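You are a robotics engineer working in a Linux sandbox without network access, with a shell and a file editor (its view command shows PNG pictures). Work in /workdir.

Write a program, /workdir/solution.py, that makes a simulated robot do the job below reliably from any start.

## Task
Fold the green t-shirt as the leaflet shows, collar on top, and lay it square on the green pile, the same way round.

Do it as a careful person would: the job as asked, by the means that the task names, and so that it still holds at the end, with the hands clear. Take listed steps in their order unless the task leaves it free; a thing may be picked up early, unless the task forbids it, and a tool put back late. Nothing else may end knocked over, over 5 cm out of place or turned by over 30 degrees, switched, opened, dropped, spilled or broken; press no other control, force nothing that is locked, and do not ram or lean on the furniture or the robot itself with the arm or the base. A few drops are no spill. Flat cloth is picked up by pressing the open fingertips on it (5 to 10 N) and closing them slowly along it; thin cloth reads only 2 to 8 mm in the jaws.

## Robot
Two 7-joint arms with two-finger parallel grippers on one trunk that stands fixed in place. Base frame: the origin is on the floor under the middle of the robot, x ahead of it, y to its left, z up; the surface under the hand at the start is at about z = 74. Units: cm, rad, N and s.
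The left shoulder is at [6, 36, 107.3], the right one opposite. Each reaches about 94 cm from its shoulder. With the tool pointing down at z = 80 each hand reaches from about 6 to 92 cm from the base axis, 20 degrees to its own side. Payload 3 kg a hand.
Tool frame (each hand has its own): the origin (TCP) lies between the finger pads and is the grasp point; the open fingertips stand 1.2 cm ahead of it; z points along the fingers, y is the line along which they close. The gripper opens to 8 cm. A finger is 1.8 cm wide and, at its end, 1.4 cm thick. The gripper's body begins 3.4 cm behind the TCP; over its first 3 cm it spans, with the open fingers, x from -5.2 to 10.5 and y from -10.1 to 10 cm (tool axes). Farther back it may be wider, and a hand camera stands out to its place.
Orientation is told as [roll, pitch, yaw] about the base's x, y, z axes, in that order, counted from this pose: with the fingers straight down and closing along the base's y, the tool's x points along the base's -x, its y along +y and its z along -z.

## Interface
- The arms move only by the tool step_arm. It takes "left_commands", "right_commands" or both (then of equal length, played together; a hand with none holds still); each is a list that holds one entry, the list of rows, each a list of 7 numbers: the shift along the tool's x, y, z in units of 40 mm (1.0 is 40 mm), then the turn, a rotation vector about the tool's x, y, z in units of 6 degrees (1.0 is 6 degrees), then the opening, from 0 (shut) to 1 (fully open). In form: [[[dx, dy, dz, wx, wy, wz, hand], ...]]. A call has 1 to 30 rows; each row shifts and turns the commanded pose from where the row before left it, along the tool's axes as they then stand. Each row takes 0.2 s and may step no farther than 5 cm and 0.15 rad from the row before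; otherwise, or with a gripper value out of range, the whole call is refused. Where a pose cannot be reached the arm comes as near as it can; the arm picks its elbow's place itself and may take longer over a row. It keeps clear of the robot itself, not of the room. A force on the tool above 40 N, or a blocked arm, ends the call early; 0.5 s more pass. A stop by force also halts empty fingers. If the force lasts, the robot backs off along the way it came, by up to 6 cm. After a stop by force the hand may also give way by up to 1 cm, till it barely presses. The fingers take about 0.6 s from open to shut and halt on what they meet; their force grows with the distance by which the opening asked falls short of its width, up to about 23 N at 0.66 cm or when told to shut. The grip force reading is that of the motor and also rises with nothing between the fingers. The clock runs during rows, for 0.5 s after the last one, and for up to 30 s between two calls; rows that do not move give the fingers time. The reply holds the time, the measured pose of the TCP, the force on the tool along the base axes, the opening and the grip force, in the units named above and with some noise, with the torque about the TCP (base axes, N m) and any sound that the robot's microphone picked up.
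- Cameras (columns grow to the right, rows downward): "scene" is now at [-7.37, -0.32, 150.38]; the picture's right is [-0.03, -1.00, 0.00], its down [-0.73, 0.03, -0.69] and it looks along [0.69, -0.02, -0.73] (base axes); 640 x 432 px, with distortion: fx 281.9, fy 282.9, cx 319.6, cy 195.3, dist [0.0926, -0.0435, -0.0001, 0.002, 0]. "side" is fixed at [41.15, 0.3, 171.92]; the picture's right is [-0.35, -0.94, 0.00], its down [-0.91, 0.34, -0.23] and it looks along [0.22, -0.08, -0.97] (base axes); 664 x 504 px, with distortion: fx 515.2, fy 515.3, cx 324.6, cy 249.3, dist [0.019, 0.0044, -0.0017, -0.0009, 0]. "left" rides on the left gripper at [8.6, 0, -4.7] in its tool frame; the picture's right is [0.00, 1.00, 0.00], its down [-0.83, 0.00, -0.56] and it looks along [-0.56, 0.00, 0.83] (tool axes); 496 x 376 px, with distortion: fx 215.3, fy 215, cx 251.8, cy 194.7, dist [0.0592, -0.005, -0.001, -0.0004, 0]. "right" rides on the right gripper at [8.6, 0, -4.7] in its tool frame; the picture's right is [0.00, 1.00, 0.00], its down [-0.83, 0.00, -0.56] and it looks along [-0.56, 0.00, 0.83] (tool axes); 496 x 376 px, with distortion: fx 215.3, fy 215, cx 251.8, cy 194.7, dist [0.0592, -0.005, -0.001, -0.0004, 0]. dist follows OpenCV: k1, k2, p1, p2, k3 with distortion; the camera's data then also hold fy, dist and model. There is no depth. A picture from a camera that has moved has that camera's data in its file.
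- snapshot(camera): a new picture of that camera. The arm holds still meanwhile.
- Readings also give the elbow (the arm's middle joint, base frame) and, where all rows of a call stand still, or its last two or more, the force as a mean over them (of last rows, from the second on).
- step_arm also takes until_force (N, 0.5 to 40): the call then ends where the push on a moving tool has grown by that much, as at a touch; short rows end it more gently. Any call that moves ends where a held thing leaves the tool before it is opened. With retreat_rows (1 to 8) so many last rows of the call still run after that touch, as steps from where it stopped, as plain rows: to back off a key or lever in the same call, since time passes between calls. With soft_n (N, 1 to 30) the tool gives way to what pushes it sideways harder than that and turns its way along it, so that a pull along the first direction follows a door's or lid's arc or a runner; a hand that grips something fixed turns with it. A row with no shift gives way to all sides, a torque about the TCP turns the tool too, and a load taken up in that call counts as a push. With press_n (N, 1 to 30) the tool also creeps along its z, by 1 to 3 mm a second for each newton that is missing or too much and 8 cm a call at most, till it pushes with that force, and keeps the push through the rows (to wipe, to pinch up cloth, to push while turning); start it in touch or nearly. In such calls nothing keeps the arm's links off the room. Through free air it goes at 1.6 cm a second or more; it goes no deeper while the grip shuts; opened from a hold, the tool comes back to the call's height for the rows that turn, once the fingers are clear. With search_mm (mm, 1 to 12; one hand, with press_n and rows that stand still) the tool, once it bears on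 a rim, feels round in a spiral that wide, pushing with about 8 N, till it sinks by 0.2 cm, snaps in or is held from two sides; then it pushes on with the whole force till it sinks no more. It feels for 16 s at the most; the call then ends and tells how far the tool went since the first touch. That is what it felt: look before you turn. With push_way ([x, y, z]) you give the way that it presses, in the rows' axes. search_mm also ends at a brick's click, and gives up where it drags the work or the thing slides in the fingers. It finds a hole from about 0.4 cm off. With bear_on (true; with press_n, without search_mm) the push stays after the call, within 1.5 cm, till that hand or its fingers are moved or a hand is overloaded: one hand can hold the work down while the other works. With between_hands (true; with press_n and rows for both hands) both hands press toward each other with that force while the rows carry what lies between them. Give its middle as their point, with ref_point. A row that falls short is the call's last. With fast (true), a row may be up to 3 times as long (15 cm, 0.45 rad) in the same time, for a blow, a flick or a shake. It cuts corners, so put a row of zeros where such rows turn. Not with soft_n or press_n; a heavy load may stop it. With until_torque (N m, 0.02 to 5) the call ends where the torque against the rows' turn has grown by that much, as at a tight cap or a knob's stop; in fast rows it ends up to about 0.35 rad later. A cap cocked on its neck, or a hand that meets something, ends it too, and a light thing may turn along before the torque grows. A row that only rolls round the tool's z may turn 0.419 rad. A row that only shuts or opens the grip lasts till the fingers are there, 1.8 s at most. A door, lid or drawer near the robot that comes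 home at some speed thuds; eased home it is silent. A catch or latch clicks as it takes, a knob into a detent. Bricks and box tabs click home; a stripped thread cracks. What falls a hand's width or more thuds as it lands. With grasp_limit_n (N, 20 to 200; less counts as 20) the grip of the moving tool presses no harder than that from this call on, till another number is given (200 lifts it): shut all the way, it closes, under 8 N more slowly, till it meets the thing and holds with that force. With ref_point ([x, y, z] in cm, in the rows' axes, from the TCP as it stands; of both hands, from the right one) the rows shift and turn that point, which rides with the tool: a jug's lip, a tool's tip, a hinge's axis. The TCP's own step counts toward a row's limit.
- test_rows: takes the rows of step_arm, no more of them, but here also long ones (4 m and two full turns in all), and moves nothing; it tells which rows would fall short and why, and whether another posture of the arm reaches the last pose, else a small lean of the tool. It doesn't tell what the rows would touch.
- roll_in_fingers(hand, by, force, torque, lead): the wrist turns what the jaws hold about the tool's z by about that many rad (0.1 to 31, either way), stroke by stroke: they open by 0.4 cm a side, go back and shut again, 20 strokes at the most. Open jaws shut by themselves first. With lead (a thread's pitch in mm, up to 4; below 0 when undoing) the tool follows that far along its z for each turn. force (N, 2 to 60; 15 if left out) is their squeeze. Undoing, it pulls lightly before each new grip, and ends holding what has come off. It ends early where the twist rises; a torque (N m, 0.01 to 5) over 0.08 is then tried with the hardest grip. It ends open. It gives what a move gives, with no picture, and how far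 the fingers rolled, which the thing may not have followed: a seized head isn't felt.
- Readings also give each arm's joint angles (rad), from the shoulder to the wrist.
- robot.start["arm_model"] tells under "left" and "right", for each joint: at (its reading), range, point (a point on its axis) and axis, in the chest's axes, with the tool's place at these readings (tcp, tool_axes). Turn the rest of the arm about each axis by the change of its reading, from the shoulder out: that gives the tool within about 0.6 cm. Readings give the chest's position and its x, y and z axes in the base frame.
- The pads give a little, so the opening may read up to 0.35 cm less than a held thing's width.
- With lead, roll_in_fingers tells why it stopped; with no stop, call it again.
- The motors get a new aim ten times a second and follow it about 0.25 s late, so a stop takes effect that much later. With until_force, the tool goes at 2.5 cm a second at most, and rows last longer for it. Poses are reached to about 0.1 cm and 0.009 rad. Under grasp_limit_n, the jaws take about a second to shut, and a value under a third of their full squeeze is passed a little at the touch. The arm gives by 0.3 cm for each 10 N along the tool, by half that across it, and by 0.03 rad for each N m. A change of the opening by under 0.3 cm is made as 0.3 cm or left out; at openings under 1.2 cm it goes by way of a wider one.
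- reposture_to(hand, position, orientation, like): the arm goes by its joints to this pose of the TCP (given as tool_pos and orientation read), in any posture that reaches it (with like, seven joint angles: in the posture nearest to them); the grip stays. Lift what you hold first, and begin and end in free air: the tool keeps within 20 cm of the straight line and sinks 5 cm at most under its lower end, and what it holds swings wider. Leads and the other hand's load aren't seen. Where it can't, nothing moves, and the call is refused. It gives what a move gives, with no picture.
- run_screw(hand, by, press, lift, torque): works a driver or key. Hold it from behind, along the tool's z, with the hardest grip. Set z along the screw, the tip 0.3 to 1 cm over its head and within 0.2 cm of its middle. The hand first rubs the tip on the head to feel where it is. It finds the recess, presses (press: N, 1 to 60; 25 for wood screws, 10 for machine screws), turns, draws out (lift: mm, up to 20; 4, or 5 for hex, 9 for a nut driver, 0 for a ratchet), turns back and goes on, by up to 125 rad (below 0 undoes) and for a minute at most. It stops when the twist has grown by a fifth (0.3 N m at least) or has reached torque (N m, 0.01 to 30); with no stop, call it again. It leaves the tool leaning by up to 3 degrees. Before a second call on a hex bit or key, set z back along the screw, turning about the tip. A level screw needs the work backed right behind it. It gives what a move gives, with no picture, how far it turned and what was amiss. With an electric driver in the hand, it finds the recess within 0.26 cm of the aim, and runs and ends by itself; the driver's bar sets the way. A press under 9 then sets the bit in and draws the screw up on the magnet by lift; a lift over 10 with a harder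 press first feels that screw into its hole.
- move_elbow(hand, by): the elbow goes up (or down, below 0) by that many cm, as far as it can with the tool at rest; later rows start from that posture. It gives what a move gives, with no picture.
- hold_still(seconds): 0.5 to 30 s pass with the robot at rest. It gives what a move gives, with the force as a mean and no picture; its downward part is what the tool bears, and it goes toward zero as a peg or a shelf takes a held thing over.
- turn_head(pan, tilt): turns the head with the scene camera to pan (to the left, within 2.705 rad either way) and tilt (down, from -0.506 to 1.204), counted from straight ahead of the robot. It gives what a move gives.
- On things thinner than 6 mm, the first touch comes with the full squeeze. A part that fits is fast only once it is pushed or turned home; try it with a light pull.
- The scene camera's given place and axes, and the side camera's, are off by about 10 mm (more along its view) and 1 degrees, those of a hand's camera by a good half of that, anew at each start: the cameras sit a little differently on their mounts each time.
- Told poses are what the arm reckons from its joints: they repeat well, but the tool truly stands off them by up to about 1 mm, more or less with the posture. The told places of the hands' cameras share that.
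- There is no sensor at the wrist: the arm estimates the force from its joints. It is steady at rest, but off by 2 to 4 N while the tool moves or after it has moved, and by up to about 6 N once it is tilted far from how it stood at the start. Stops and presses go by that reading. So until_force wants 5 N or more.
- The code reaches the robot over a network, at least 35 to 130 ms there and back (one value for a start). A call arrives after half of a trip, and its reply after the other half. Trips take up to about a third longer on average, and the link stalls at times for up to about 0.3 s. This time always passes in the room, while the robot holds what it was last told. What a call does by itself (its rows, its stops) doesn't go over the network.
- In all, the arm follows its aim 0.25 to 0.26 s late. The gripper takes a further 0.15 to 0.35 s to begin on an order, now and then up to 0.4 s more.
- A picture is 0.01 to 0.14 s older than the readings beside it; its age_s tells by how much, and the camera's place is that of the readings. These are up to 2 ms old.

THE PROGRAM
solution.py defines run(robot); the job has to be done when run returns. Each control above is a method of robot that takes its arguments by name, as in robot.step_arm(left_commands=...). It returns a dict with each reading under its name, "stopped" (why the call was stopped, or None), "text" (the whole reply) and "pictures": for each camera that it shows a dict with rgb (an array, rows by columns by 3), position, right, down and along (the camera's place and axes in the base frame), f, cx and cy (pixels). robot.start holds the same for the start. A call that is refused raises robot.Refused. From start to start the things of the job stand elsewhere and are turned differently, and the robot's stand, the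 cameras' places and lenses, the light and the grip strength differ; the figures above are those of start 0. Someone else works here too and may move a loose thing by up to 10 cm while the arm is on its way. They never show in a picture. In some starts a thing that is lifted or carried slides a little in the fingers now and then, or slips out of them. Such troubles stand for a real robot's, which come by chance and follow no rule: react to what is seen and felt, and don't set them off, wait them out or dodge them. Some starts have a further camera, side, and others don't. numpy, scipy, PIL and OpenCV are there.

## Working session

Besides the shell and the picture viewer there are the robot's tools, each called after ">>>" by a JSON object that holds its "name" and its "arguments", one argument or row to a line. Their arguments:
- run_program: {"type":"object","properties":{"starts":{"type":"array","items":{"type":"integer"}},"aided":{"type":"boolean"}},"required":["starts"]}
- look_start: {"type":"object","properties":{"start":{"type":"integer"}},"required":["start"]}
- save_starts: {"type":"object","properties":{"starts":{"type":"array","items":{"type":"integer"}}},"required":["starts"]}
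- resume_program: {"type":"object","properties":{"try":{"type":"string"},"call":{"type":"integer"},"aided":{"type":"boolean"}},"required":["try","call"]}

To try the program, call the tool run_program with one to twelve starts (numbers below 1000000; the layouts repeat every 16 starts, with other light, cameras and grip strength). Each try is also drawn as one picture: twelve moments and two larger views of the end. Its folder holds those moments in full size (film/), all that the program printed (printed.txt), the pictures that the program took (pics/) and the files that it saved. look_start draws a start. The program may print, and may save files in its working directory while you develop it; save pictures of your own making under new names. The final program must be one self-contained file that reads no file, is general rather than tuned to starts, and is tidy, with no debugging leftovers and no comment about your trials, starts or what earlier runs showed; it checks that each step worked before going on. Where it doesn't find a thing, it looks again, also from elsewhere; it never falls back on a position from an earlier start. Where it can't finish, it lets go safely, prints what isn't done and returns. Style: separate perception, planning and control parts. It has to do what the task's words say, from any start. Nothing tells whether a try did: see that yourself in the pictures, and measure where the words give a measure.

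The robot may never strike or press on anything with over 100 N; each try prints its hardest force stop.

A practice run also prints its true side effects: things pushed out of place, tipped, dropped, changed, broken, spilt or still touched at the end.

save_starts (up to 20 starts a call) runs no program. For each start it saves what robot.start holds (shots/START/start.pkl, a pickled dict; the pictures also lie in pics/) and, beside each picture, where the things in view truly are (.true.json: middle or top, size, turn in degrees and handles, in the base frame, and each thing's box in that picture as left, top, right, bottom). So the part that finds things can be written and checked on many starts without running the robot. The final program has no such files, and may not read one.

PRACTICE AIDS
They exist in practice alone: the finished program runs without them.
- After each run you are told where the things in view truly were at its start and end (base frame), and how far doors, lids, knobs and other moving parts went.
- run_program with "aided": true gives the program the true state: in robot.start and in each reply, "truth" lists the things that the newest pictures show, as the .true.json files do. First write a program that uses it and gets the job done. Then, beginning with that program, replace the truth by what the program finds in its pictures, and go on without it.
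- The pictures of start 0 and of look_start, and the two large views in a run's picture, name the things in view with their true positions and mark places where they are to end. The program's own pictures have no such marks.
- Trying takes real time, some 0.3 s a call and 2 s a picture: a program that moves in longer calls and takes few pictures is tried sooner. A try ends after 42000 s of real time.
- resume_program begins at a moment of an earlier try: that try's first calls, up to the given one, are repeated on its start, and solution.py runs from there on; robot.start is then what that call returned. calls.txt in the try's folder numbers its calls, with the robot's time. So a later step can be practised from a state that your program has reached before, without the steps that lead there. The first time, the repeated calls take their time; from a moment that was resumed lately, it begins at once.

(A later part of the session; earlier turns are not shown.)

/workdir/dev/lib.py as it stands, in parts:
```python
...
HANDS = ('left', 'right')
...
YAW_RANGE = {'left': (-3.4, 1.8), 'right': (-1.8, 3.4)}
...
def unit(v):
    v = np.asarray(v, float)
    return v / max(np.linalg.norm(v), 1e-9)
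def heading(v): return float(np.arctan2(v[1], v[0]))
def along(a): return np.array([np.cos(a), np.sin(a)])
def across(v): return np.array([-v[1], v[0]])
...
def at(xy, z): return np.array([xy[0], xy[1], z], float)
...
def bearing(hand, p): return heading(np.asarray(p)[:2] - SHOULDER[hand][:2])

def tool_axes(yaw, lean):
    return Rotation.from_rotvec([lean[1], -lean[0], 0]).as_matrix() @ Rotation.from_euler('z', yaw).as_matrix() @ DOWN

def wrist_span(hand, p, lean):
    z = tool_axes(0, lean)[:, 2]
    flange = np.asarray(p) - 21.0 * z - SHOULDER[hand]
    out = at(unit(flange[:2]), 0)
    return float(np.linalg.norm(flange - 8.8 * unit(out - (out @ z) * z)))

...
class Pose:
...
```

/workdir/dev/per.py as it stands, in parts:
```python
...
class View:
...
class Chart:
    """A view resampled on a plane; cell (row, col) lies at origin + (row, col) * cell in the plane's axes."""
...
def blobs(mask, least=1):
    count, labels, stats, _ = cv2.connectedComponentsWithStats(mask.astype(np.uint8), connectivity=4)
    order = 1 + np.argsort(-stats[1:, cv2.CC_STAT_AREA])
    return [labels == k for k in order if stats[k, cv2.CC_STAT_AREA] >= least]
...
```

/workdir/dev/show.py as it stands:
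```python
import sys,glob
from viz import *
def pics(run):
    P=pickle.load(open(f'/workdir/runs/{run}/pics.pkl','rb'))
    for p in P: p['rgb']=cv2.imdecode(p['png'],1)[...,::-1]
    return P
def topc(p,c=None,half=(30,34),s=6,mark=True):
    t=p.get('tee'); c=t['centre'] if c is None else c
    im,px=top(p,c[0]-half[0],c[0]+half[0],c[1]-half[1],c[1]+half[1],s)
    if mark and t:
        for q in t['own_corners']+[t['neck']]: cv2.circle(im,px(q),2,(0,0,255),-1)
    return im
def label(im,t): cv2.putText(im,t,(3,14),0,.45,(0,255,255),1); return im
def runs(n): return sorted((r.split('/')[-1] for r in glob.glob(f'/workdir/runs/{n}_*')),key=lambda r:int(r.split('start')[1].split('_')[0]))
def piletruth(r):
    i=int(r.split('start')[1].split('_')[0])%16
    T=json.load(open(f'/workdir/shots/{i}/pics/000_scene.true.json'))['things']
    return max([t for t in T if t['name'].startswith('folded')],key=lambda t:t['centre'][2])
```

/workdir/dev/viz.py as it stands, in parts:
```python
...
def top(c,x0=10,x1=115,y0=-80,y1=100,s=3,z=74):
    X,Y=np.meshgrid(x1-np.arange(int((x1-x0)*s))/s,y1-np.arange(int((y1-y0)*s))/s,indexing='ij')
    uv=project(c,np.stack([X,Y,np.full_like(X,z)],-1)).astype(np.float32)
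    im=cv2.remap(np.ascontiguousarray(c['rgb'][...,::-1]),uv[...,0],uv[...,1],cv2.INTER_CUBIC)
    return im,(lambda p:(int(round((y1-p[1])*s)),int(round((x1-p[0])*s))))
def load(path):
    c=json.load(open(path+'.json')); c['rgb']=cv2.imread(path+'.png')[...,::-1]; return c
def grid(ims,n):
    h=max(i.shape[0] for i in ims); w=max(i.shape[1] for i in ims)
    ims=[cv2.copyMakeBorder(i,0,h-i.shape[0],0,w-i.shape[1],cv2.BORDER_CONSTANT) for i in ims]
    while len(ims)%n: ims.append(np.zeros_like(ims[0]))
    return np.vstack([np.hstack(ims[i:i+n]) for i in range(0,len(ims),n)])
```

View /workdir/start0/pics/000_scene.png

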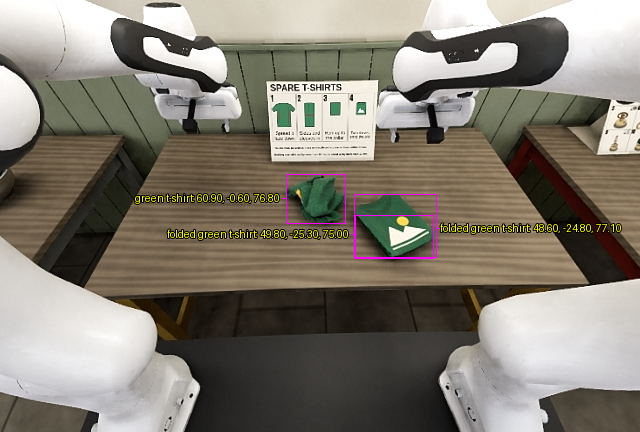

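```bash
cd /workdir; ls runs/005_start0 runs/006_start0 runs/006_start0/film; cat runs/006_start0/log.txt | cut -c1-220; cat shots/0/pics/000_scene.true.json | head -c 3000
```

```text
runs/005_start0:
calls.txt
film
film.png
log.txt
pics
pics.pkl
printed.txt
solution.py

runs/006_start0:
calls.txt
film
film.png
log.txt
pics
pics.pkl
printed.txt
solution.py

runs/006_start0/film:
00_56s.png
01_62s.png
02_73s.png
03_78s.png
04_84s.png
05_89s.png
06_103s.png
07_108s.png
08_115s.png
09_121s.png
10_136s.png
11_141s.png
{'stopped': None, 'text': 'right hand would fall short: row 2 (row 2: the arm is stretched; short by 76.4 cm and 0.0 rad; no clear posture reaches the last pose from here)', 'right hand would fall short': 'row 2 (row 2: 
{'stopped': None, 'text': 'every row is in reach', 'every row is in reach': '', 'pictures': {}}
#3 8s clk78.2 []  L[34.9, 54.9, 108.2] F[-1.2, -0.2, 0.0] w8.0
        T [[76.1, 25.3, 74.5], [76.1, -5.5, 74.8], [46.7, -12.2, 74.3], [41.5, 31.0, 75.3]] [34.8, 9.1, 74.2] 77.0 0.92
#4 17s clk80.7 [Rhem]  R[73.5, -5.8, 76.4] F[-1.4, 1.6, 0.8] w2.71
        T [[76.1, 25.3, 74.5], [76.1, -5.5, 74.8], [46.7, -12.2, 74.3], [41.5, 31.0, 75.3]] [34.8, 9.1, 74.2] 77.0 0.92
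#5 42s clk82.3 [Rhem]  R[73.6, -5.9, 75.4] F[-1.5, -0.1, 7.1] w2.6
        T [[76.1, 25.3, 74.5], [76.0, -5.5, 74.8], [46.7, -12.2, 74.3], [41.5, 31.0, 75.3]] [34.8, 9.1, 74.2] 77.0 0.92
#6 65s clk83.5 [Rhem]  R[73.6, -5.9, 75.4] F[-0.5, 1.0, 7.2] w0.37
        T [[77.0, 24.5, 74.4], [75.6, -6.1, 74.9], [46.9, -12.3, 74.3], [42.9, 31.5, 75.3]] [34.9, 9.1, 74.2] 77.0 0.94
#7 109s clk85.5 [Rhem]  R[73.7, 5.8, 76.0] F[1.0, -1.5, 1.7] w0.38
        T [[76.9, 24.9, 74.4], [75.8, 5.4, 75.5], [50.3, -11.2, 74.4], [42.9, 31.5, 75.3]] [35.2, 8.7, 74.4] 76.8 0.81
#8 snap right [Rhem] pic0
#9 130s clk86.7 [Rhem]  R[73.6, 5.8, 75.8] F[-1.5, -1.6, 1.3] w2.96
        T [[77.3, 24.5, 74.4], [76.0, 4.8, 75.8], [50.3, -11.2, 74.5], [43.2, 31.6, 75.3]] [35.2, 8.7, 74.4] 76.8 0.83
#10 148s clk87.8 [Rhem]  R[73.7, 5.8, 84.9] F[0.5, -0.7, -0.5] w2.98
        T [[77.3, 24.5, 74.4], [76.3, 6.2, 75.8], [50.3, -11.2, 74.5], [43.2, 31.6, 75.3]] [35.2, 8.7, 74.4] 76.8 0.83
#11 160s clk89.4 [Rhem]  R[53.0, 7.4, 108.9] F[0.5, 0.4, 3.4] w7.98
        T [[77.3, 24.5, 74.4], [76.3, 6.2, 75.8], [50.3, -11.2, 74.5], [43.2, 31.6, 75.3]] [35.2, 8.7, 74.4] 76.8 0.83
#12 snap right [Rhem] pic1
#13 174s clk91.7 [Rsl]  R[45.8, -12.6, 76.7] F[-1.6, -0.2, 0.5] w2.62 STOP stopped in row 7 (right hand): the force on the tool passed its limit at 40 N (the reading
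        T [[77.3, 24.5, 74.4], [76.3, 6.2, 75.8], [50.3, -11.2, 74.5], [43.2, 31.6, 75.3]] [35.2, 8.7, 74.4] 76.8 0.83
#14 195s clk92.9 [Rsl]  R[46.0, -12.2, 75.6] F[-4.4, 1.8, 8.8] w2.54
        T [[77.3, 24.5, 74.4], [76.3, 6.2, 75.8], [50.3, -11.2, 74.5], [43.2, 31.6, 75.3]] [35.2, 8.7, 74.4] 76.7 0.83
#15 224s clk94.2 [Rsl]  R[46.0, -12.4, 75.4] F[0.2, 2.1, 4.5] w0.0
        T [[77.3, 24.5, 74.4], [76.4, 5.9, 76.0], [50.2, -12.5, 74.3], [43.2, 31.6, 75.3]] [35.6, 8.2, 74.6] 76.7 0.84
#16 251s clk97.2 [Rsl]  R[46.0, 12.0, 76.2] F[-0.9, 0.6, 0.9] w0.0
        T [[77.3, 24.5, 74.4], [76.4, 5.9, 76.0], [49.9, -12.3, 74.2], [43.2, 31.6, 75.3]] [35.5, 8.3, 74.3] 76.7 0.84
#17 snap right [Rsl] pic2
#18 262s clk98.4 [Rsl]  R[46.0, 12.0, 76.2] F[-0.3, -0.2, 1.4] w3.0
        T [[77.3, 24.5, 74.4], [76.4, 5.9, 76.0], [49.9, -12.3, 74.2], [43.2, 31.6, 75.3]] [35.5, 8.3, 74.3] 76.7 0.84
#19 267s clk99.6 [Rsl]  R[46.0, 11.9, 85.2] F[-1.2, -0.4, 2.4] w3.0
        T [[77.3, 24.5, 74.4], [76.4, 5.9, 76.0], [49.9, -12.3, 74.2], [43.2, 31.6, 75.3]] [35.5, 8.3, 74.3] 76.7 0.84
#20 274s clk102.6 [Rsl]  L[52.3, 11.1, 109.2] F[-0.9, 0.5, 0.4] w8.0 R[34.9, -55.1, 107.9] F[-0.6, 0.5, 2.6] w3.0
        T [[77.3, 24.5, 74.4], [76.4, 5.9, 76.0], [49.9, -12.3, 74.2], [43.2, 31.6, 75.3]] [35.5, 8.3, 74.3] 76.7 0.84
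#21 snap left [Rsl] pic3
#22 284s clk104.6 [Lsl]  L[45.3, 29.8, 76.9] F[-1.0, -0.2, 0.5] w2.65
        T [[77.3, 24.5, 74.4], [76.4, 5.9, 76.0], [49.9, -12.3, 74.2], [43.2, 31.8, 75.1]] [35.5, 8.3, 74.3] 76.7 0.84
#23 314s clk106.3 [Lsl]  L[45.3, 29.5, 75.5] F[-0.6, 1.7, 3.5] w2.65
        T [[77.3, 24.5, 74.4], [76.4, 5.9, 76.0], [49.9, -12.3, 74.2], [43.0, 31.9, 74.2]] [35.5, 8.3, 74.3] 76.7 0.84
#24 348s clk108.1 [Lsl]  L[45.3, 29.5, 75.5] F[-0.2, -0.1, 2.4] w0.23
        T [[76.9, 24.9, 74.4], [76.1, 6.4, 75.9], [49.9, -12.3, 74.2], [43.4, 30.7, 74.2]] [35.5, 8.3, 74.3] 76.7 0.84
#25 396s clk110.8 [Lsl]  L[45.2, 9.0, 76.7] F[0.9, 0.6, 0.1] w0.22
        T [[73.6, 23.8, 74.6], [76.1, 6.4, 75.9], [49.9, -12.3, 74.2], [45.9, 10.2, 75.2]] [35.5, 8.3, 74.2] 77.4 0.66
#26 snap left [Lsl] pic4
#27 418s clk112.1 [Lsl]  L[45.2, 9.0, 76.7] F[1.0, 0.5, 0.0] w3.02
        T [[73.8, 24.1, 74.2], [76.1, 6.4, 75.9], [49.9, -12.3, 74.2], [46.3, 11.5, 75.3]] [35.5, 8.3, 74.2] 77.4 0.67
#28 434s clk113.2 [Lsl]  L[45.3, 9.2, 85.7] F[0.9, -1.4, -0.2] w3.02
        T [[73.8, 24.1, 74.2], [76.1, 6.4, 75.9], [49.9, -12.3, 74.2], [46.4, 11.0, 75.4]] [35.5, 8.3, 74.2] 77.3 0.67
#29 437s clk114.5 [Lsl]  L[52.3, 11.0, 109.2] F[-0.7, 0.4, -0.8] w8.0
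        T [[73.8, 24.1, 74.2], [76.1, 6.4, 75.9], [49.9, -12.3, 74.2], [46.4, 11.0, 75.4]] [35.5, 8.3, 74.2] 77.3 0.67
#30 snap left [Lsl] pic5
#31 448s clk116.6 [Lhem]  L[73.3, 24.0, 76.7] F[0.0, 0.4, 0.4] w2.62
        T [[73.8, 24.1, 74.2], [76.1, 6.4, 75.9], [49.9, -12.3, 74.2], [46.4, 11.0, 75.4]] [35.5, 8.3, 74.2] 77.3 0.67
#32 469s clk117.5 [Lhem]  L[73.3, 24.0, 75.4] F[-0.2, 0.2, 4.1] w2.62
        T [[73.9, 24.1, 74.1], [76.1, 6.4, 75.9], [49.9, -12.3, 74.2], [46.4, 11.0, 75.4]] [35.5, 8.3, 74.2] 77.3 0.67
#33 496s clk118.7 [Lhem]  L[73.4, 23.9, 75.4] F[0.5, -0.4, 4.2] w0.0
        T [[73.8, 24.6, 74.1], [76.1, 6.6, 75.9], [49.9, -12.3, 74.2], [46.6, 11.0, 75.4]] [35.5, 8.3, 74.2] 77.3 0.68
#34 521s clk120.6 [Lhem]  L[73.3, 14.5, 76.1] F[-0.7, 0.2, -0.7] w0.0
        T [[74.0, 24.8, 74.2], [76.1, 6.6, 75.9], [49.9, -12.3, 74.2], [46.6, 11.0, 75.4]] [35.5, 8.3, 74.2] 77.3 0.68
#35 snap left [Lhem] pic6
#36 530s clk121.8 [Lhem]  L[73.3, 14.6, 76.0] F[-0.2, 0.0, -0.9] w3.0
        T [[74.0, 24.8, 74.2], [76.1, 6.6, 75.9], [49.9, -12.3, 74.2], [46.6, 11.0, 75.4]] [35.5, 8.3, 74.2] 77.3 0.68
#37 536s clk123.0 [Lhem]  L[73.3, 14.6, 85.0] F[-0.1, -0.4, -0.6] w3.0
        T [[74.0, 24.8, 74.2], [76.1, 6.6, 75.9], [49.9, -12.3, 74.2], [46.6, 11.0, 75.4]] [35.5, 8.3, 74.2] 77.3 0.68
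#38 539s clk124.3 [Lhem]  L[52.4, 11.0, 109.2] F[0.2, 1.2, -0.6] w7.94
        T [[74.0, 24.8, 74.2], [76.1, 6.6, 75.9], [49.9, -12.3, 74.2], [46.6, 11.0, 75.4]] [35.5, 8.3, 74.2] 77.3 0.68
#39 snap left [Lhem] pic7
#40 546s clk126.3 [half]  L[74.6, 9.6, 76.7] F[-1.7, 1.2, -0.1] w2.95
        T [[74.0, 24.8, 74.2], [76.1, 6.6, 75.9], [49.9, -12.3, 74.2], [46.6, 11.0, 75.4]] [35.5, 8.3, 74.2] 77.3 0.68
#41 556s clk127.3 [half]  L[74.6, 9.6, 75.5] F[-0.7, 0.8, 3.5] w2.95
        T [[74.0, 24.7, 74.2], [76.1, 6.6, 76.0], [49.9, -12.3, 74.2], [46.6, 11.0, 75.4]] [35.5, 8.3, 74.2] 77.3 0.67
#42 655s clk132.8 [half]  L[74.6, 9.7, 75.5] F[0.4, -0.2, 4.1] w0.28
        T [[74.2, 24.5, 74.2], [75.9, 7.4, 76.3], [50.0, -12.3, 74.2], [46.7, 11.0, 75.4]] [35.5, 8.3, 74.2] 77.3 0.66
#43 720s clk136.0 [half]  L[38.8, 9.5, 77.7] F[0.6, -0.5, -0.3] w0.26
        T [[51.8, 8.8, 75.4], [53.3, 10.8, 75.8], [49.9, -12.3, 74.2], [46.6, 10.9, 75.4]] [35.5, 8.3, 74.2] 80.5 0.46
#44 snap left [half] pic8
#45 748s clk137.2 [half]  L[38.8, 9.5, 77.7] F[0.8, -0.6, -0.1] w2.96
        T [[51.9, 8.8, 75.4], [53.4, 10.8, 75.7], [49.9, -12.3, 74.2], [46.7, 10.9, 75.4]] [35.5, 8.3, 74.2] 80.5 0.46
#46 766s clk138.3 [half]  L[38.8, 9.6, 86.7] F[0.3, -0.4, -1.7] w2.96
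        T [[51.9, 8.8, 75.4], [53.4, 10.8, 75.7], [49.9, -12.3, 74.2], [46.7, 10.9, 75.4]] [35.5, 8.3, 74.2] 80.5 0.46
#47 774s clk140.8 [half]  L[35.0, 55.0, 108.2] F[-0.4, 1.1, -0.7] w2.96 R[43.9, 7.4, 99.1] F[-0.2, 0.3, 2.5] w7.94
        T [[51.9, 8.8, 75.4], [53.4, 10.8, 75.7], [49.9, -12.3, 74.2], [46.7, 10.9, 75.4]] [35.5, 8.3, 74.2] 80.5 0.46
#48 snap right [half] pic9
{"time_s": 0.0, "things": [{"name": "green t-shirt", "centre": [60.9, -0.6, 76.8], "corners": [[67.2, 10.3, 74.7], [51.1, 1.2, 77.8], [51.9, -8.6, 75.3], [71.7, -3.7, 75.1]], "top_z": 81.3, "own_corners": [[58.2, -6.6, 74.2], [67.3, -5.0, 74.2], [70.4, -2.3, 74.1], [52.1, -3.9, 74.1]], "lies_open": 0.2, "neck": [64.2, 9.0, 74.2], "box": [286, 174, 345, 223]}, {"name": "folded green t-shirt", "centre": [48.6, -24.8, 77.1], "size": [18.9, 22.9, 2.1], "yaw": -64.0, "tilt": 0, "foot_top_z": [76.1, 78.2], "box": [354, 194, 436, 257]}, {"name": "folded green t-shirt", "centre": [49.8, -25.3, 75.0], "size": [18.9, 22.9, 2.1], "yaw": -67.0, "tilt": 0, "foot_top_z": [73.8, 76.2], "box": [355, 215, 433, 258]}]}
```

```bash
cd /workdir/dev; cat > t.py <<'E'
from show import *
P=pics('005_start0'); ims=[label(topc(P[-1],(55,9.6),s=6),'flat')]
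P=pics('006_start0'); ims+=[label(topc(p,(55,9.6),s=6),p['tag']) for p in P if p['reading'][p['cam']+'_tool_pos'][2]>95]
cv2.imwrite('/tmp/a.png',grid(ims,3))
E
python3 t.py
```

```text
(no output)
```

View /tmp/a.png

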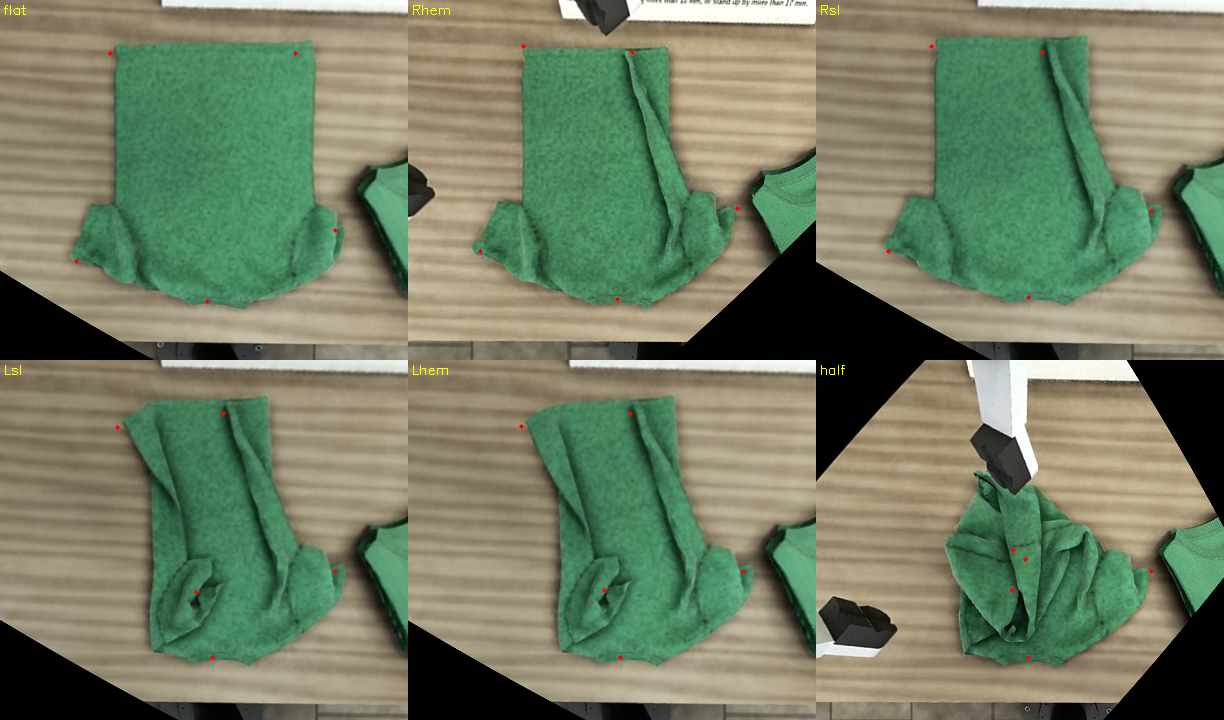

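```bash
cd /workdir/dev; cat > t.py <<'E'
from show import *
ims=[]
for i in range(16):
    c=load(f'/workdir/shots/{i}/pics/000_scene'); im,px=top(c,10,110,-75,85,2.4)
    for y,col in((36,(0,0,255)),(-36,(255,0,0))):
        for r in (79,88): cv2.circle(im,px((6,y)),int(r*2.4),col,1)
    T=json.load(open(f'/workdir/shots/{i}/pics/000_scene.true.json'))['things']
    for t in T:
        if t['name'].startswith('folded'):
            a=np.radians(t['yaw']); u=np.array([np.cos(a),np.sin(a)]); v=np.array([-u[1],u[0]]); c=np.array(t['centre'][:2])
            cv2.polylines(im,[np.array([px(c+u*9.45*s+v*11.45*k) for s,k in((1,1),(1,-1),(-1,-1),(-1,1))])],True,(0,255,255),1)
    print(i,[(t['name'][:6],t['centre'],t.get('yaw')) for t in T])
    ims.append(label(im,str(i)))
cv2.imwrite('/tmp/a.png',grid(ims,4))
E
python3 t.py
```

```text
0 [('green ', [60.9, -0.6, 76.8], None), ('folded', [48.6, -24.8, 77.1], -64.0), ('folded', [49.8, -25.3, 75.0], -67.0)]
1 [('green ', [70.0, 15.3, 76.8], None), ('folded', [66.6, -20.5, 77.1], -93.0), ('folded', [67.6, -21.7, 75.0], -95.0)]
2 [('green ', [52.1, 21.4, 76.8], None), ('folded', [42.7, -4.1, 77.1], -84.0), ('folded', [44.1, -4.4, 75.0], -87.0)]
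3 [('green ', [68.4, 25.9, 76.8], None), ('folded', [59.6, -4.9, 77.1], -107.0), ('folded', [60.2, -5.9, 75.0], -110.0), ('t-shir', [91.8, 11.0, 87.3], -80.0)]
4 [('green ', [59.9, 23.0, 76.8], None), ('folded', [47.4, -2.2, 77.1], -108.0), ('folded', [48.0, -3.2, 75.0], -110.0)]
5 [('green ', [44.9, 14.8, 76.8], None), ('folded', [35.5, -25.5, 77.1], -83.0), ('folded', [36.9, -25.8, 75.0], -86.0)]
6 [('green ', [49.8, 7.7, 76.8], None), ('t-shir', [81.3, 3.4, 87.3], -88.0), ('folded', [51.1, -32.0, 77.1], -91.0), ('folded', [52.1, -33.0, 75.0], -94.0)]
7 [('green ', [58.2, 27.1, 76.8], None), ('folded', [50.5, -7.4, 77.1], -76.0), ('folded', [51.9, -7.3, 75.0], -79.0)]
8 [('green ', [46.2, 5.5, 76.8], None), ('t-shir', [73.3, 6.6, 87.3], -84.0), ('folded', [43.1, -35.2, 77.1], -106.0), ('folded', [43.7, -36.3, 75.0], -109.0)]
9 [('green ', [53.7, 4.2, 76.8], None), ('folded', [48.3, -39.0, 77.1], -108.0), ('folded', [48.9, -39.9, 75.0], -111.0), ('t-shir', [86.3, -2.8, 87.3], -108.0)]
10 [('green ', [68.8, 15.4, 76.8], None), ('folded', [53.8, -17.2, 77.1], -75.0), ('folded', [55.1, -17.0, 75.0], -78.0)]
11 [('green ', [42.3, 25.7, 76.8], None), ('folded', [36.9, -5.8, 77.1], -106.0), ('folded', [37.6, -6.9, 75.0], -109.0), ('t-shir', [74.8, 20.5, 87.3], -81.0)]
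12 [('green ', [59.8, -1.0, 76.8], None), ('folded', [52.3, -27.9, 77.1], -73.0), ('folded', [53.7, -27.8, 75.0], -76.0), ('t-shir', [86.7, 3.7, 87.3], -79.0)]
13 [('green ', [46.5, -10.2, 76.8], None), ('t-shir', [71.8, -23.1, 87.3], -92.0), ('folded', [42.4, -44.5, 77.1], -89.0), ('folded', [43.5, -45.3, 75.0], -92.0)]
14 [('green ', [65.9, 28.3, 76.8], None), ('folded', [59.5, -1.1, 77.1], -57.0), ('folded', [60.7, -1.5, 75.0], -59.0)]
15 [('green ', [59.3, -17.2, 76.8], None), ('folded', [53.7, -43.9, 77.1], -108.0), ('folded', [54.3, -44.9, 75.0], -110.0)]
```

View /tmp/a.png

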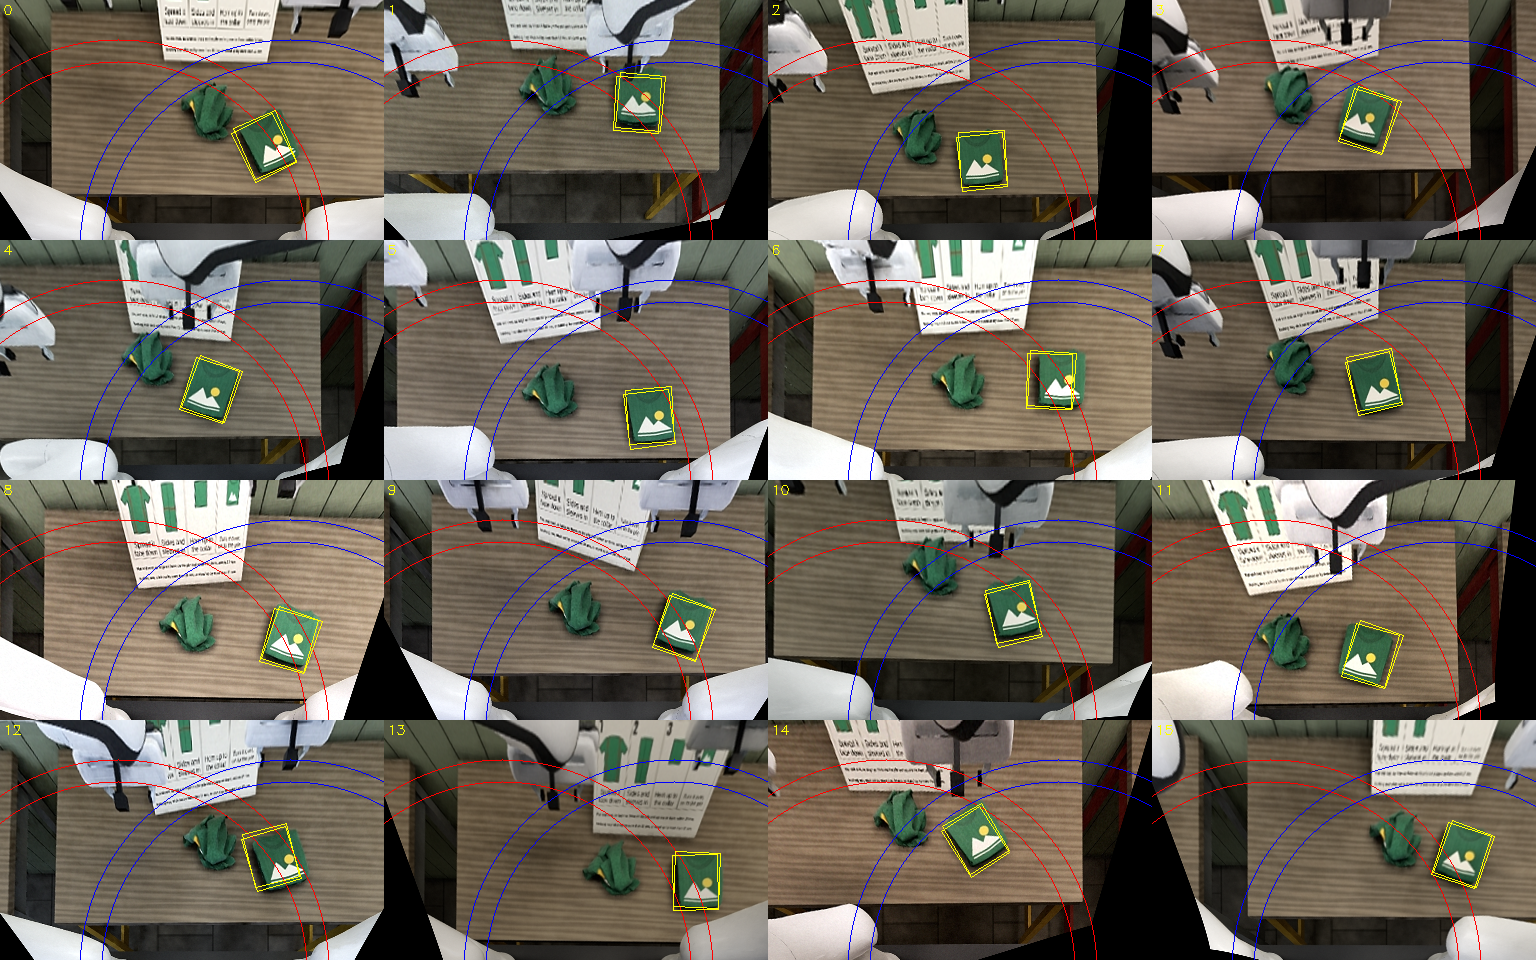

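```bash
cd /workdir/dev; cat > t.py <<'E'
from show import *
ims=[]
for r in runs('004'):
    P=pics(r); p=[p for p in P if p['tag']=='flat']
    if p: ims.append(label(topc(p[0],s=5),r))
cv2.imwrite('/tmp/a.png',grid(ims,4))
ims=[]
for r in ('004_start8','004_start13','004_start29','004_start9','004_start15'):
    P=pics(r); ims+=[label(topc(p,s=4.5),r+p['tag']) for p in P if p['tag'].startswith('after')]
cv2.imwrite('/tmp/b.png',grid(ims,5))
E
python3 t.py; grep -h "held\|layout" ../runs/004_*/log.txt | cut -c1-100
```

```text
layout 0 var 2
held [[3], [2]]
layout 12 var 3
held [[3], [2]]
layout 13 var 0
held [[3], [2]]
layout 15 var 2
held [[3], [2]]
layout 0 var 2
held [[3], [2]]
layout 5 var 3
held [[3], [2]]
layout 9 var 1
held [[3], [2]]
layout 13 var 0
held [[3], [2]]
layout 5 var 3
held [[3], [1]]
held [[3], [2]]
layout 6 var 1
held [[3], [2]]
layout 8 var 0
held [[3], [2]]
layout 9 var 1
held [[3], [1, 2]]
held [[3], [2]]
```

View /tmp/a.png

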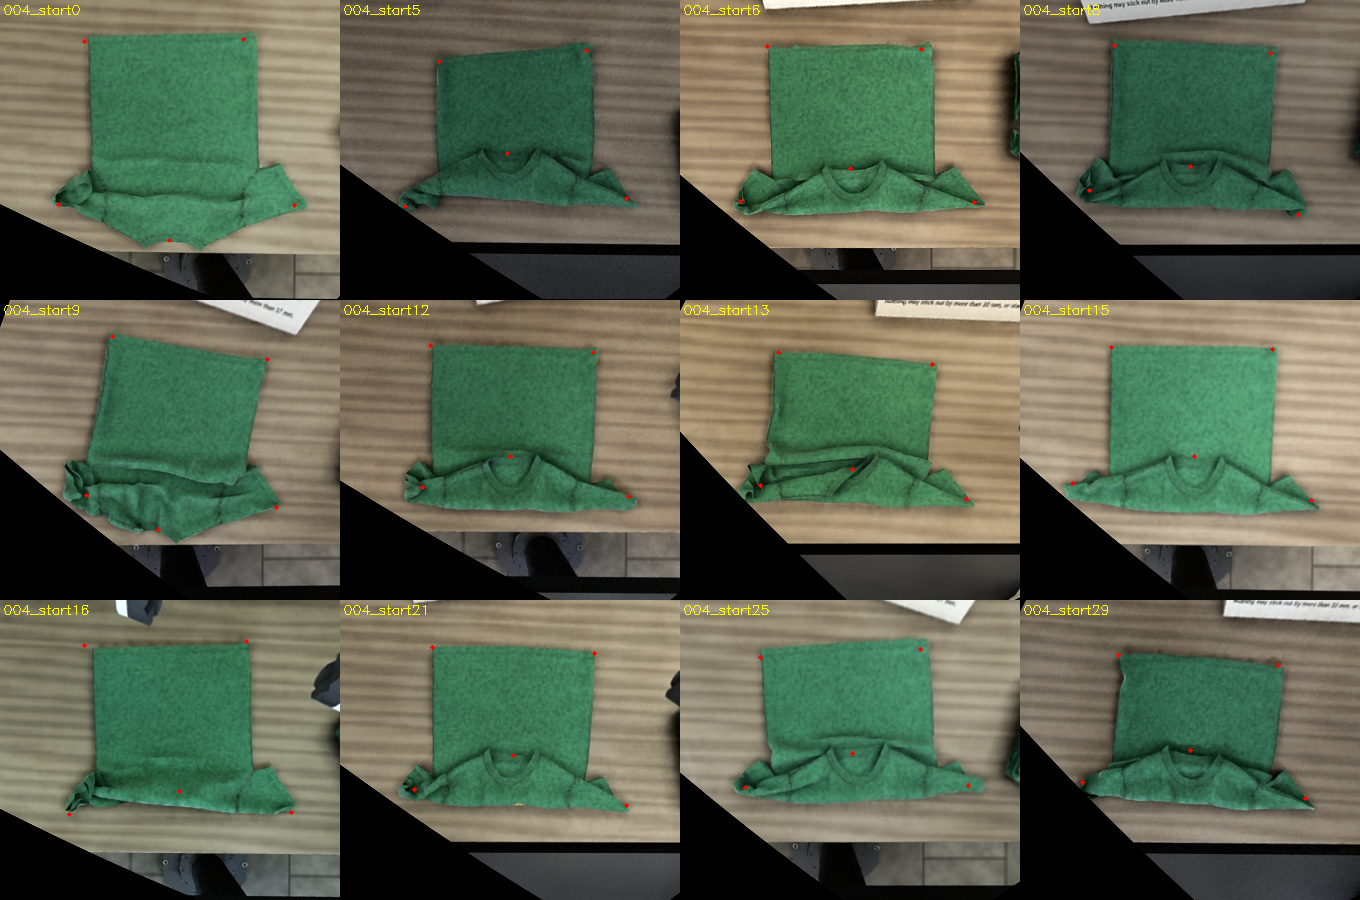

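View /tmp/b.png

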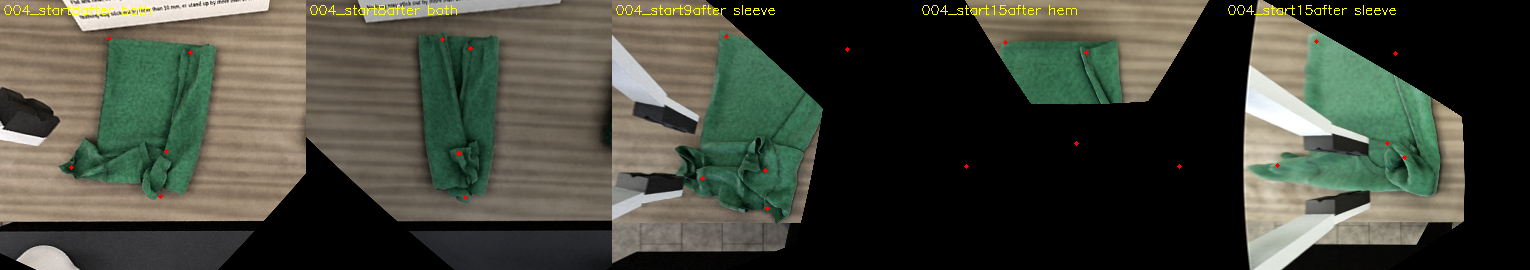

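```bash
cd /workdir/dev
cat > per2.py <<'E'

def rim(chart, mask):
    outline = max(cv2.findContours(mask.astype(np.uint8), cv2.RETR_EXTERNAL, cv2.CHAIN_APPROX_NONE)[0], key=len)[:, 0]
    return chart.xy[outline[:, 1], outline[:, 0]]

def fit_line(x, y):
    """Slope, offset and scatter of the line that most of the points follow."""
    weight = np.ones(len(x))
    for _ in range(5):
        line = np.polyfit(x, y, 1, w=weight)
        miss = y - np.polyval(line, x)
        weight = 1 / np.sqrt(1 + (miss / 0.3) ** 2)
    return line, float(np.percentile(np.abs(miss), 90))

class Shape:
    """An outline with one square end and two straight sides; u runs from that end, v across."""
    def __init__(self, points, origin, axis, straight):
        self.points, self.origin, self.axis = points, np.array(origin, float), unit(axis)
        u, v = self.local(points).T
        self.origin += self.axis * np.percentile(u[np.abs(v) < 6], 15)
        for _ in range(4):
            u, v = self.local(points).T
            body = (u > straight[0]) & (u < straight[1])
            fits = {s: fit_line(u[body & (v * s > 0)], v[body & (v * s > 0)]) for s in (1, -1)}
            self.sides = {s: f[0] for s, f in fits.items()}
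            self.width = float(np.polyval(self.sides[1] - self.sides[-1], np.mean(straight)))
            end = (u < 6) & (np.abs(v) < self.width / 2 - 2.5)
            self.end, scatter = fit_line(v[end], u[end])
            self.scatter = max(scatter, fits[1][1], fits[-1][1])
            slope, offset = (self.sides[1] + self.sides[-1]) / 2
            self.origin = self.world(self.end[1], offset)
            self.axis = along(heading(self.axis) + np.arctan(slope))
        self.u, self.v = self.local(points).T
        self.length = float(self.u[np.abs(self.v) < 8].max())
    def local(self, points):
        return (np.asarray(points) - self.origin) @ np.array([self.axis, across(self.axis)]).T
    def world(self, u, v):
        return self.origin + u * self.axis + v * across(self.axis)
    def side(self, s, u):
        """v of the outline on side s at u."""
        near = (np.abs(self.u - u) < 0.9) & (self.v * s > 0)
        return s * float(np.percentile(self.v[near] * s, 80))
    def foot(self, v):
        """u of the square end at v."""
        return float(np.percentile(self.u[(np.abs(self.v - v) < 0.9) & (self.u < 12)], 20))
    def outermost(self, s, start):
        """(u, v) of the outline's widest bulge on side s beyond u = start."""
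        reach = np.where(self.u > start, self.v * s, -99)
        best = reach > reach.max() - 1.2
        return float(np.median(self.u[best])), s * float(np.median(reach[best]))

CAMERA_PLACE = np.array([8.6, 0.0, -4.7])
CAMERA_AXES = np.array([[0, 1, 0], [-0.83, 0, -0.56], [-0.56, 0, 0.83]]).T
def in_reach(hand, p, lean=(0, 0), yaw=None):
    low, high = np.array(YAW_RANGE[hand]) + bearing(hand, p)
    return 25 <= wrist_span(hand, p, lean) <= 69.5 and (yaw is None or low <= yaw <= high)
def calibration_poses(hand, target, height, count=4):
    """Poses that show the target from well-spread sides and in well-spread parts of the picture."""
    poses, traits = [], []
    for dx in range(-36, 25, 12):
        for dy in range(-36, 37, 12):
            p = at(target[:2] + [dx, dy], height)
            if p[0] < 28 or not in_reach(hand, p):
                continue
            for yaw in bearing(hand, p) + np.linspace(*(0.8 * np.array(YAW_RANGE[hand])), 9):
                axes = tool_axes(yaw, (0, 0))
                x, y, depth = (target - p - axes @ CAMERA_PLACE) @ axes @ CAMERA_AXES
                if depth > 25 and abs(x) < 0.55 * depth and -0.5 * depth < y < 0.08 * depth:
                    poses.append(Pose(p, yaw, 1.0, np.zeros(2)))
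                    traits.append([*along(yaw), 1.5 * x / depth, 2 * y / depth])
    traits = np.array(traits)
    chosen = [int(np.argmax(np.linalg.norm(traits - traits.mean(0), axis=1)))]
    while len(chosen) < count:
        chosen.append(int(np.argmax(np.linalg.norm(traits[:, None] - traits[chosen], axis=-1).min(1))))
    return sorted((poses[k] for k in chosen), key=lambda q: abs(q.yaw - 1.5 * (1 if hand == 'left' else -1)))
E
cat ctl.py per.py per2.py > lib.py
cat > t.py <<'E'
from show import *
from lib import *
for i in (0,2,3,11,13,15):
    c=np.array(piletruth(f'start{i}')['centre']); c[2]=78.2
    for h in HANDS: print(i,h,[(q.p[:2].round().tolist(),round(q.yaw,1)) for q in calibration_poses(h,c,106)])
P=pics('005_start0'); v=View(P[-1],'left'); ch=Chart(v,(20,-18),(82,45),74.6,0.2)
m=blobs(ch.green)[0]; S=Shape(rim(ch,m),(75,10),(-1,0),(3,20))
print(S.origin,S.axis,S.width,S.length,S.scatter,S.outermost(1,22),S.outermost(-1,22),S.side(1,2),S.side(-1,2),S.foot(14))
E
python3 t.py
```

```text
0 left [([37.0, -13.0], np.float64(0.4)), ([61.0, -13.0], np.float64(-1.4)), ([37.0, -1.0], np.float64(-2.0)), ([49.0, -25.0], np.float64(-3.7))]
0 right [([37.0, -37.0], np.float64(-0.4)), ([37.0, -13.0], np.float64(0.8)), ([49.0, -49.0], np.float64(2.4)), ([61.0, -1.0], np.float64(3.3))]
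2 left [([31.0, 20.0], np.float64(-0.2)), ([31.0, -16.0], np.float64(-0.7)), ([55.0, 8.0], np.float64(-2.2)), ([31.0, -16.0], np.float64(-3.8))]
2 right [([55.0, 8.0], np.float64(-0.7)), ([31.0, -16.0], np.float64(0.3)), ([67.0, -4.0], np.float64(2.2)), ([43.0, -16.0], np.float64(3.2))]
3 left [([48.0, 7.0], np.float64(0.8)), ([72.0, 7.0], np.float64(-1.1)), ([48.0, 19.0], np.float64(-2.1)), ([60.0, -17.0], np.float64(-3.0))]
3 right [([48.0, -17.0], np.float64(-0.5)), ([48.0, 7.0], np.float64(0.4)), ([72.0, -17.0], np.float64(1.4)), ([60.0, 7.0], np.float64(3.4))]
11 left [([37.0, -18.0], np.float64(-0.1)), ([37.0, 6.0], np.float64(-1.9)), ([37.0, 6.0], np.float64(-3.5)), ([37.0, -30.0], np.float64(-3.9))]
11 right [([49.0, 6.0], np.float64(-0.7)), ([37.0, -18.0], np.float64(0.1)), ([61.0, -6.0], np.float64(2.2)), ([37.0, -18.0], np.float64(3.3))]
13 left [([30.0, -32.0], np.float64(0.2)), ([42.0, -20.0], np.float64(-0.6)), ([30.0, -32.0], np.float64(-1.3)), ([30.0, -32.0], np.float64(-2.4))]
13 right [([42.0, -20.0], np.float64(-0.5)), ([54.0, -68.0], np.float64(1.1)), ([30.0, -56.0], np.float64(2.0)), ([42.0, -32.0], np.float64(2.8))]
15 left [([30.0, -32.0], np.float64(-1.4)), ([30.0, -32.0], np.float64(-1.4)), ([30.0, -32.0], np.float64(-1.4)), ([54.0, -20.0], np.float64(-2.5))]
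15 right [([54.0, -20.0], np.float64(-0.6)), ([54.0, -68.0], np.float64(0.6)), ([42.0, -68.0], np.float64(2.0)), ([54.0, -32.0], np.float64(2.8))]
[77.03988515  7.90520365] [-0.99986251  0.01658204] 32.18663501202979 42.96589489844516 0.16280929039859832 (31.692145485329338, 21.053569373974767) (34.32149389198515, -22.42552591517357) 16.148090558451162 -16.073350195592443 -0.40128194090266933
```

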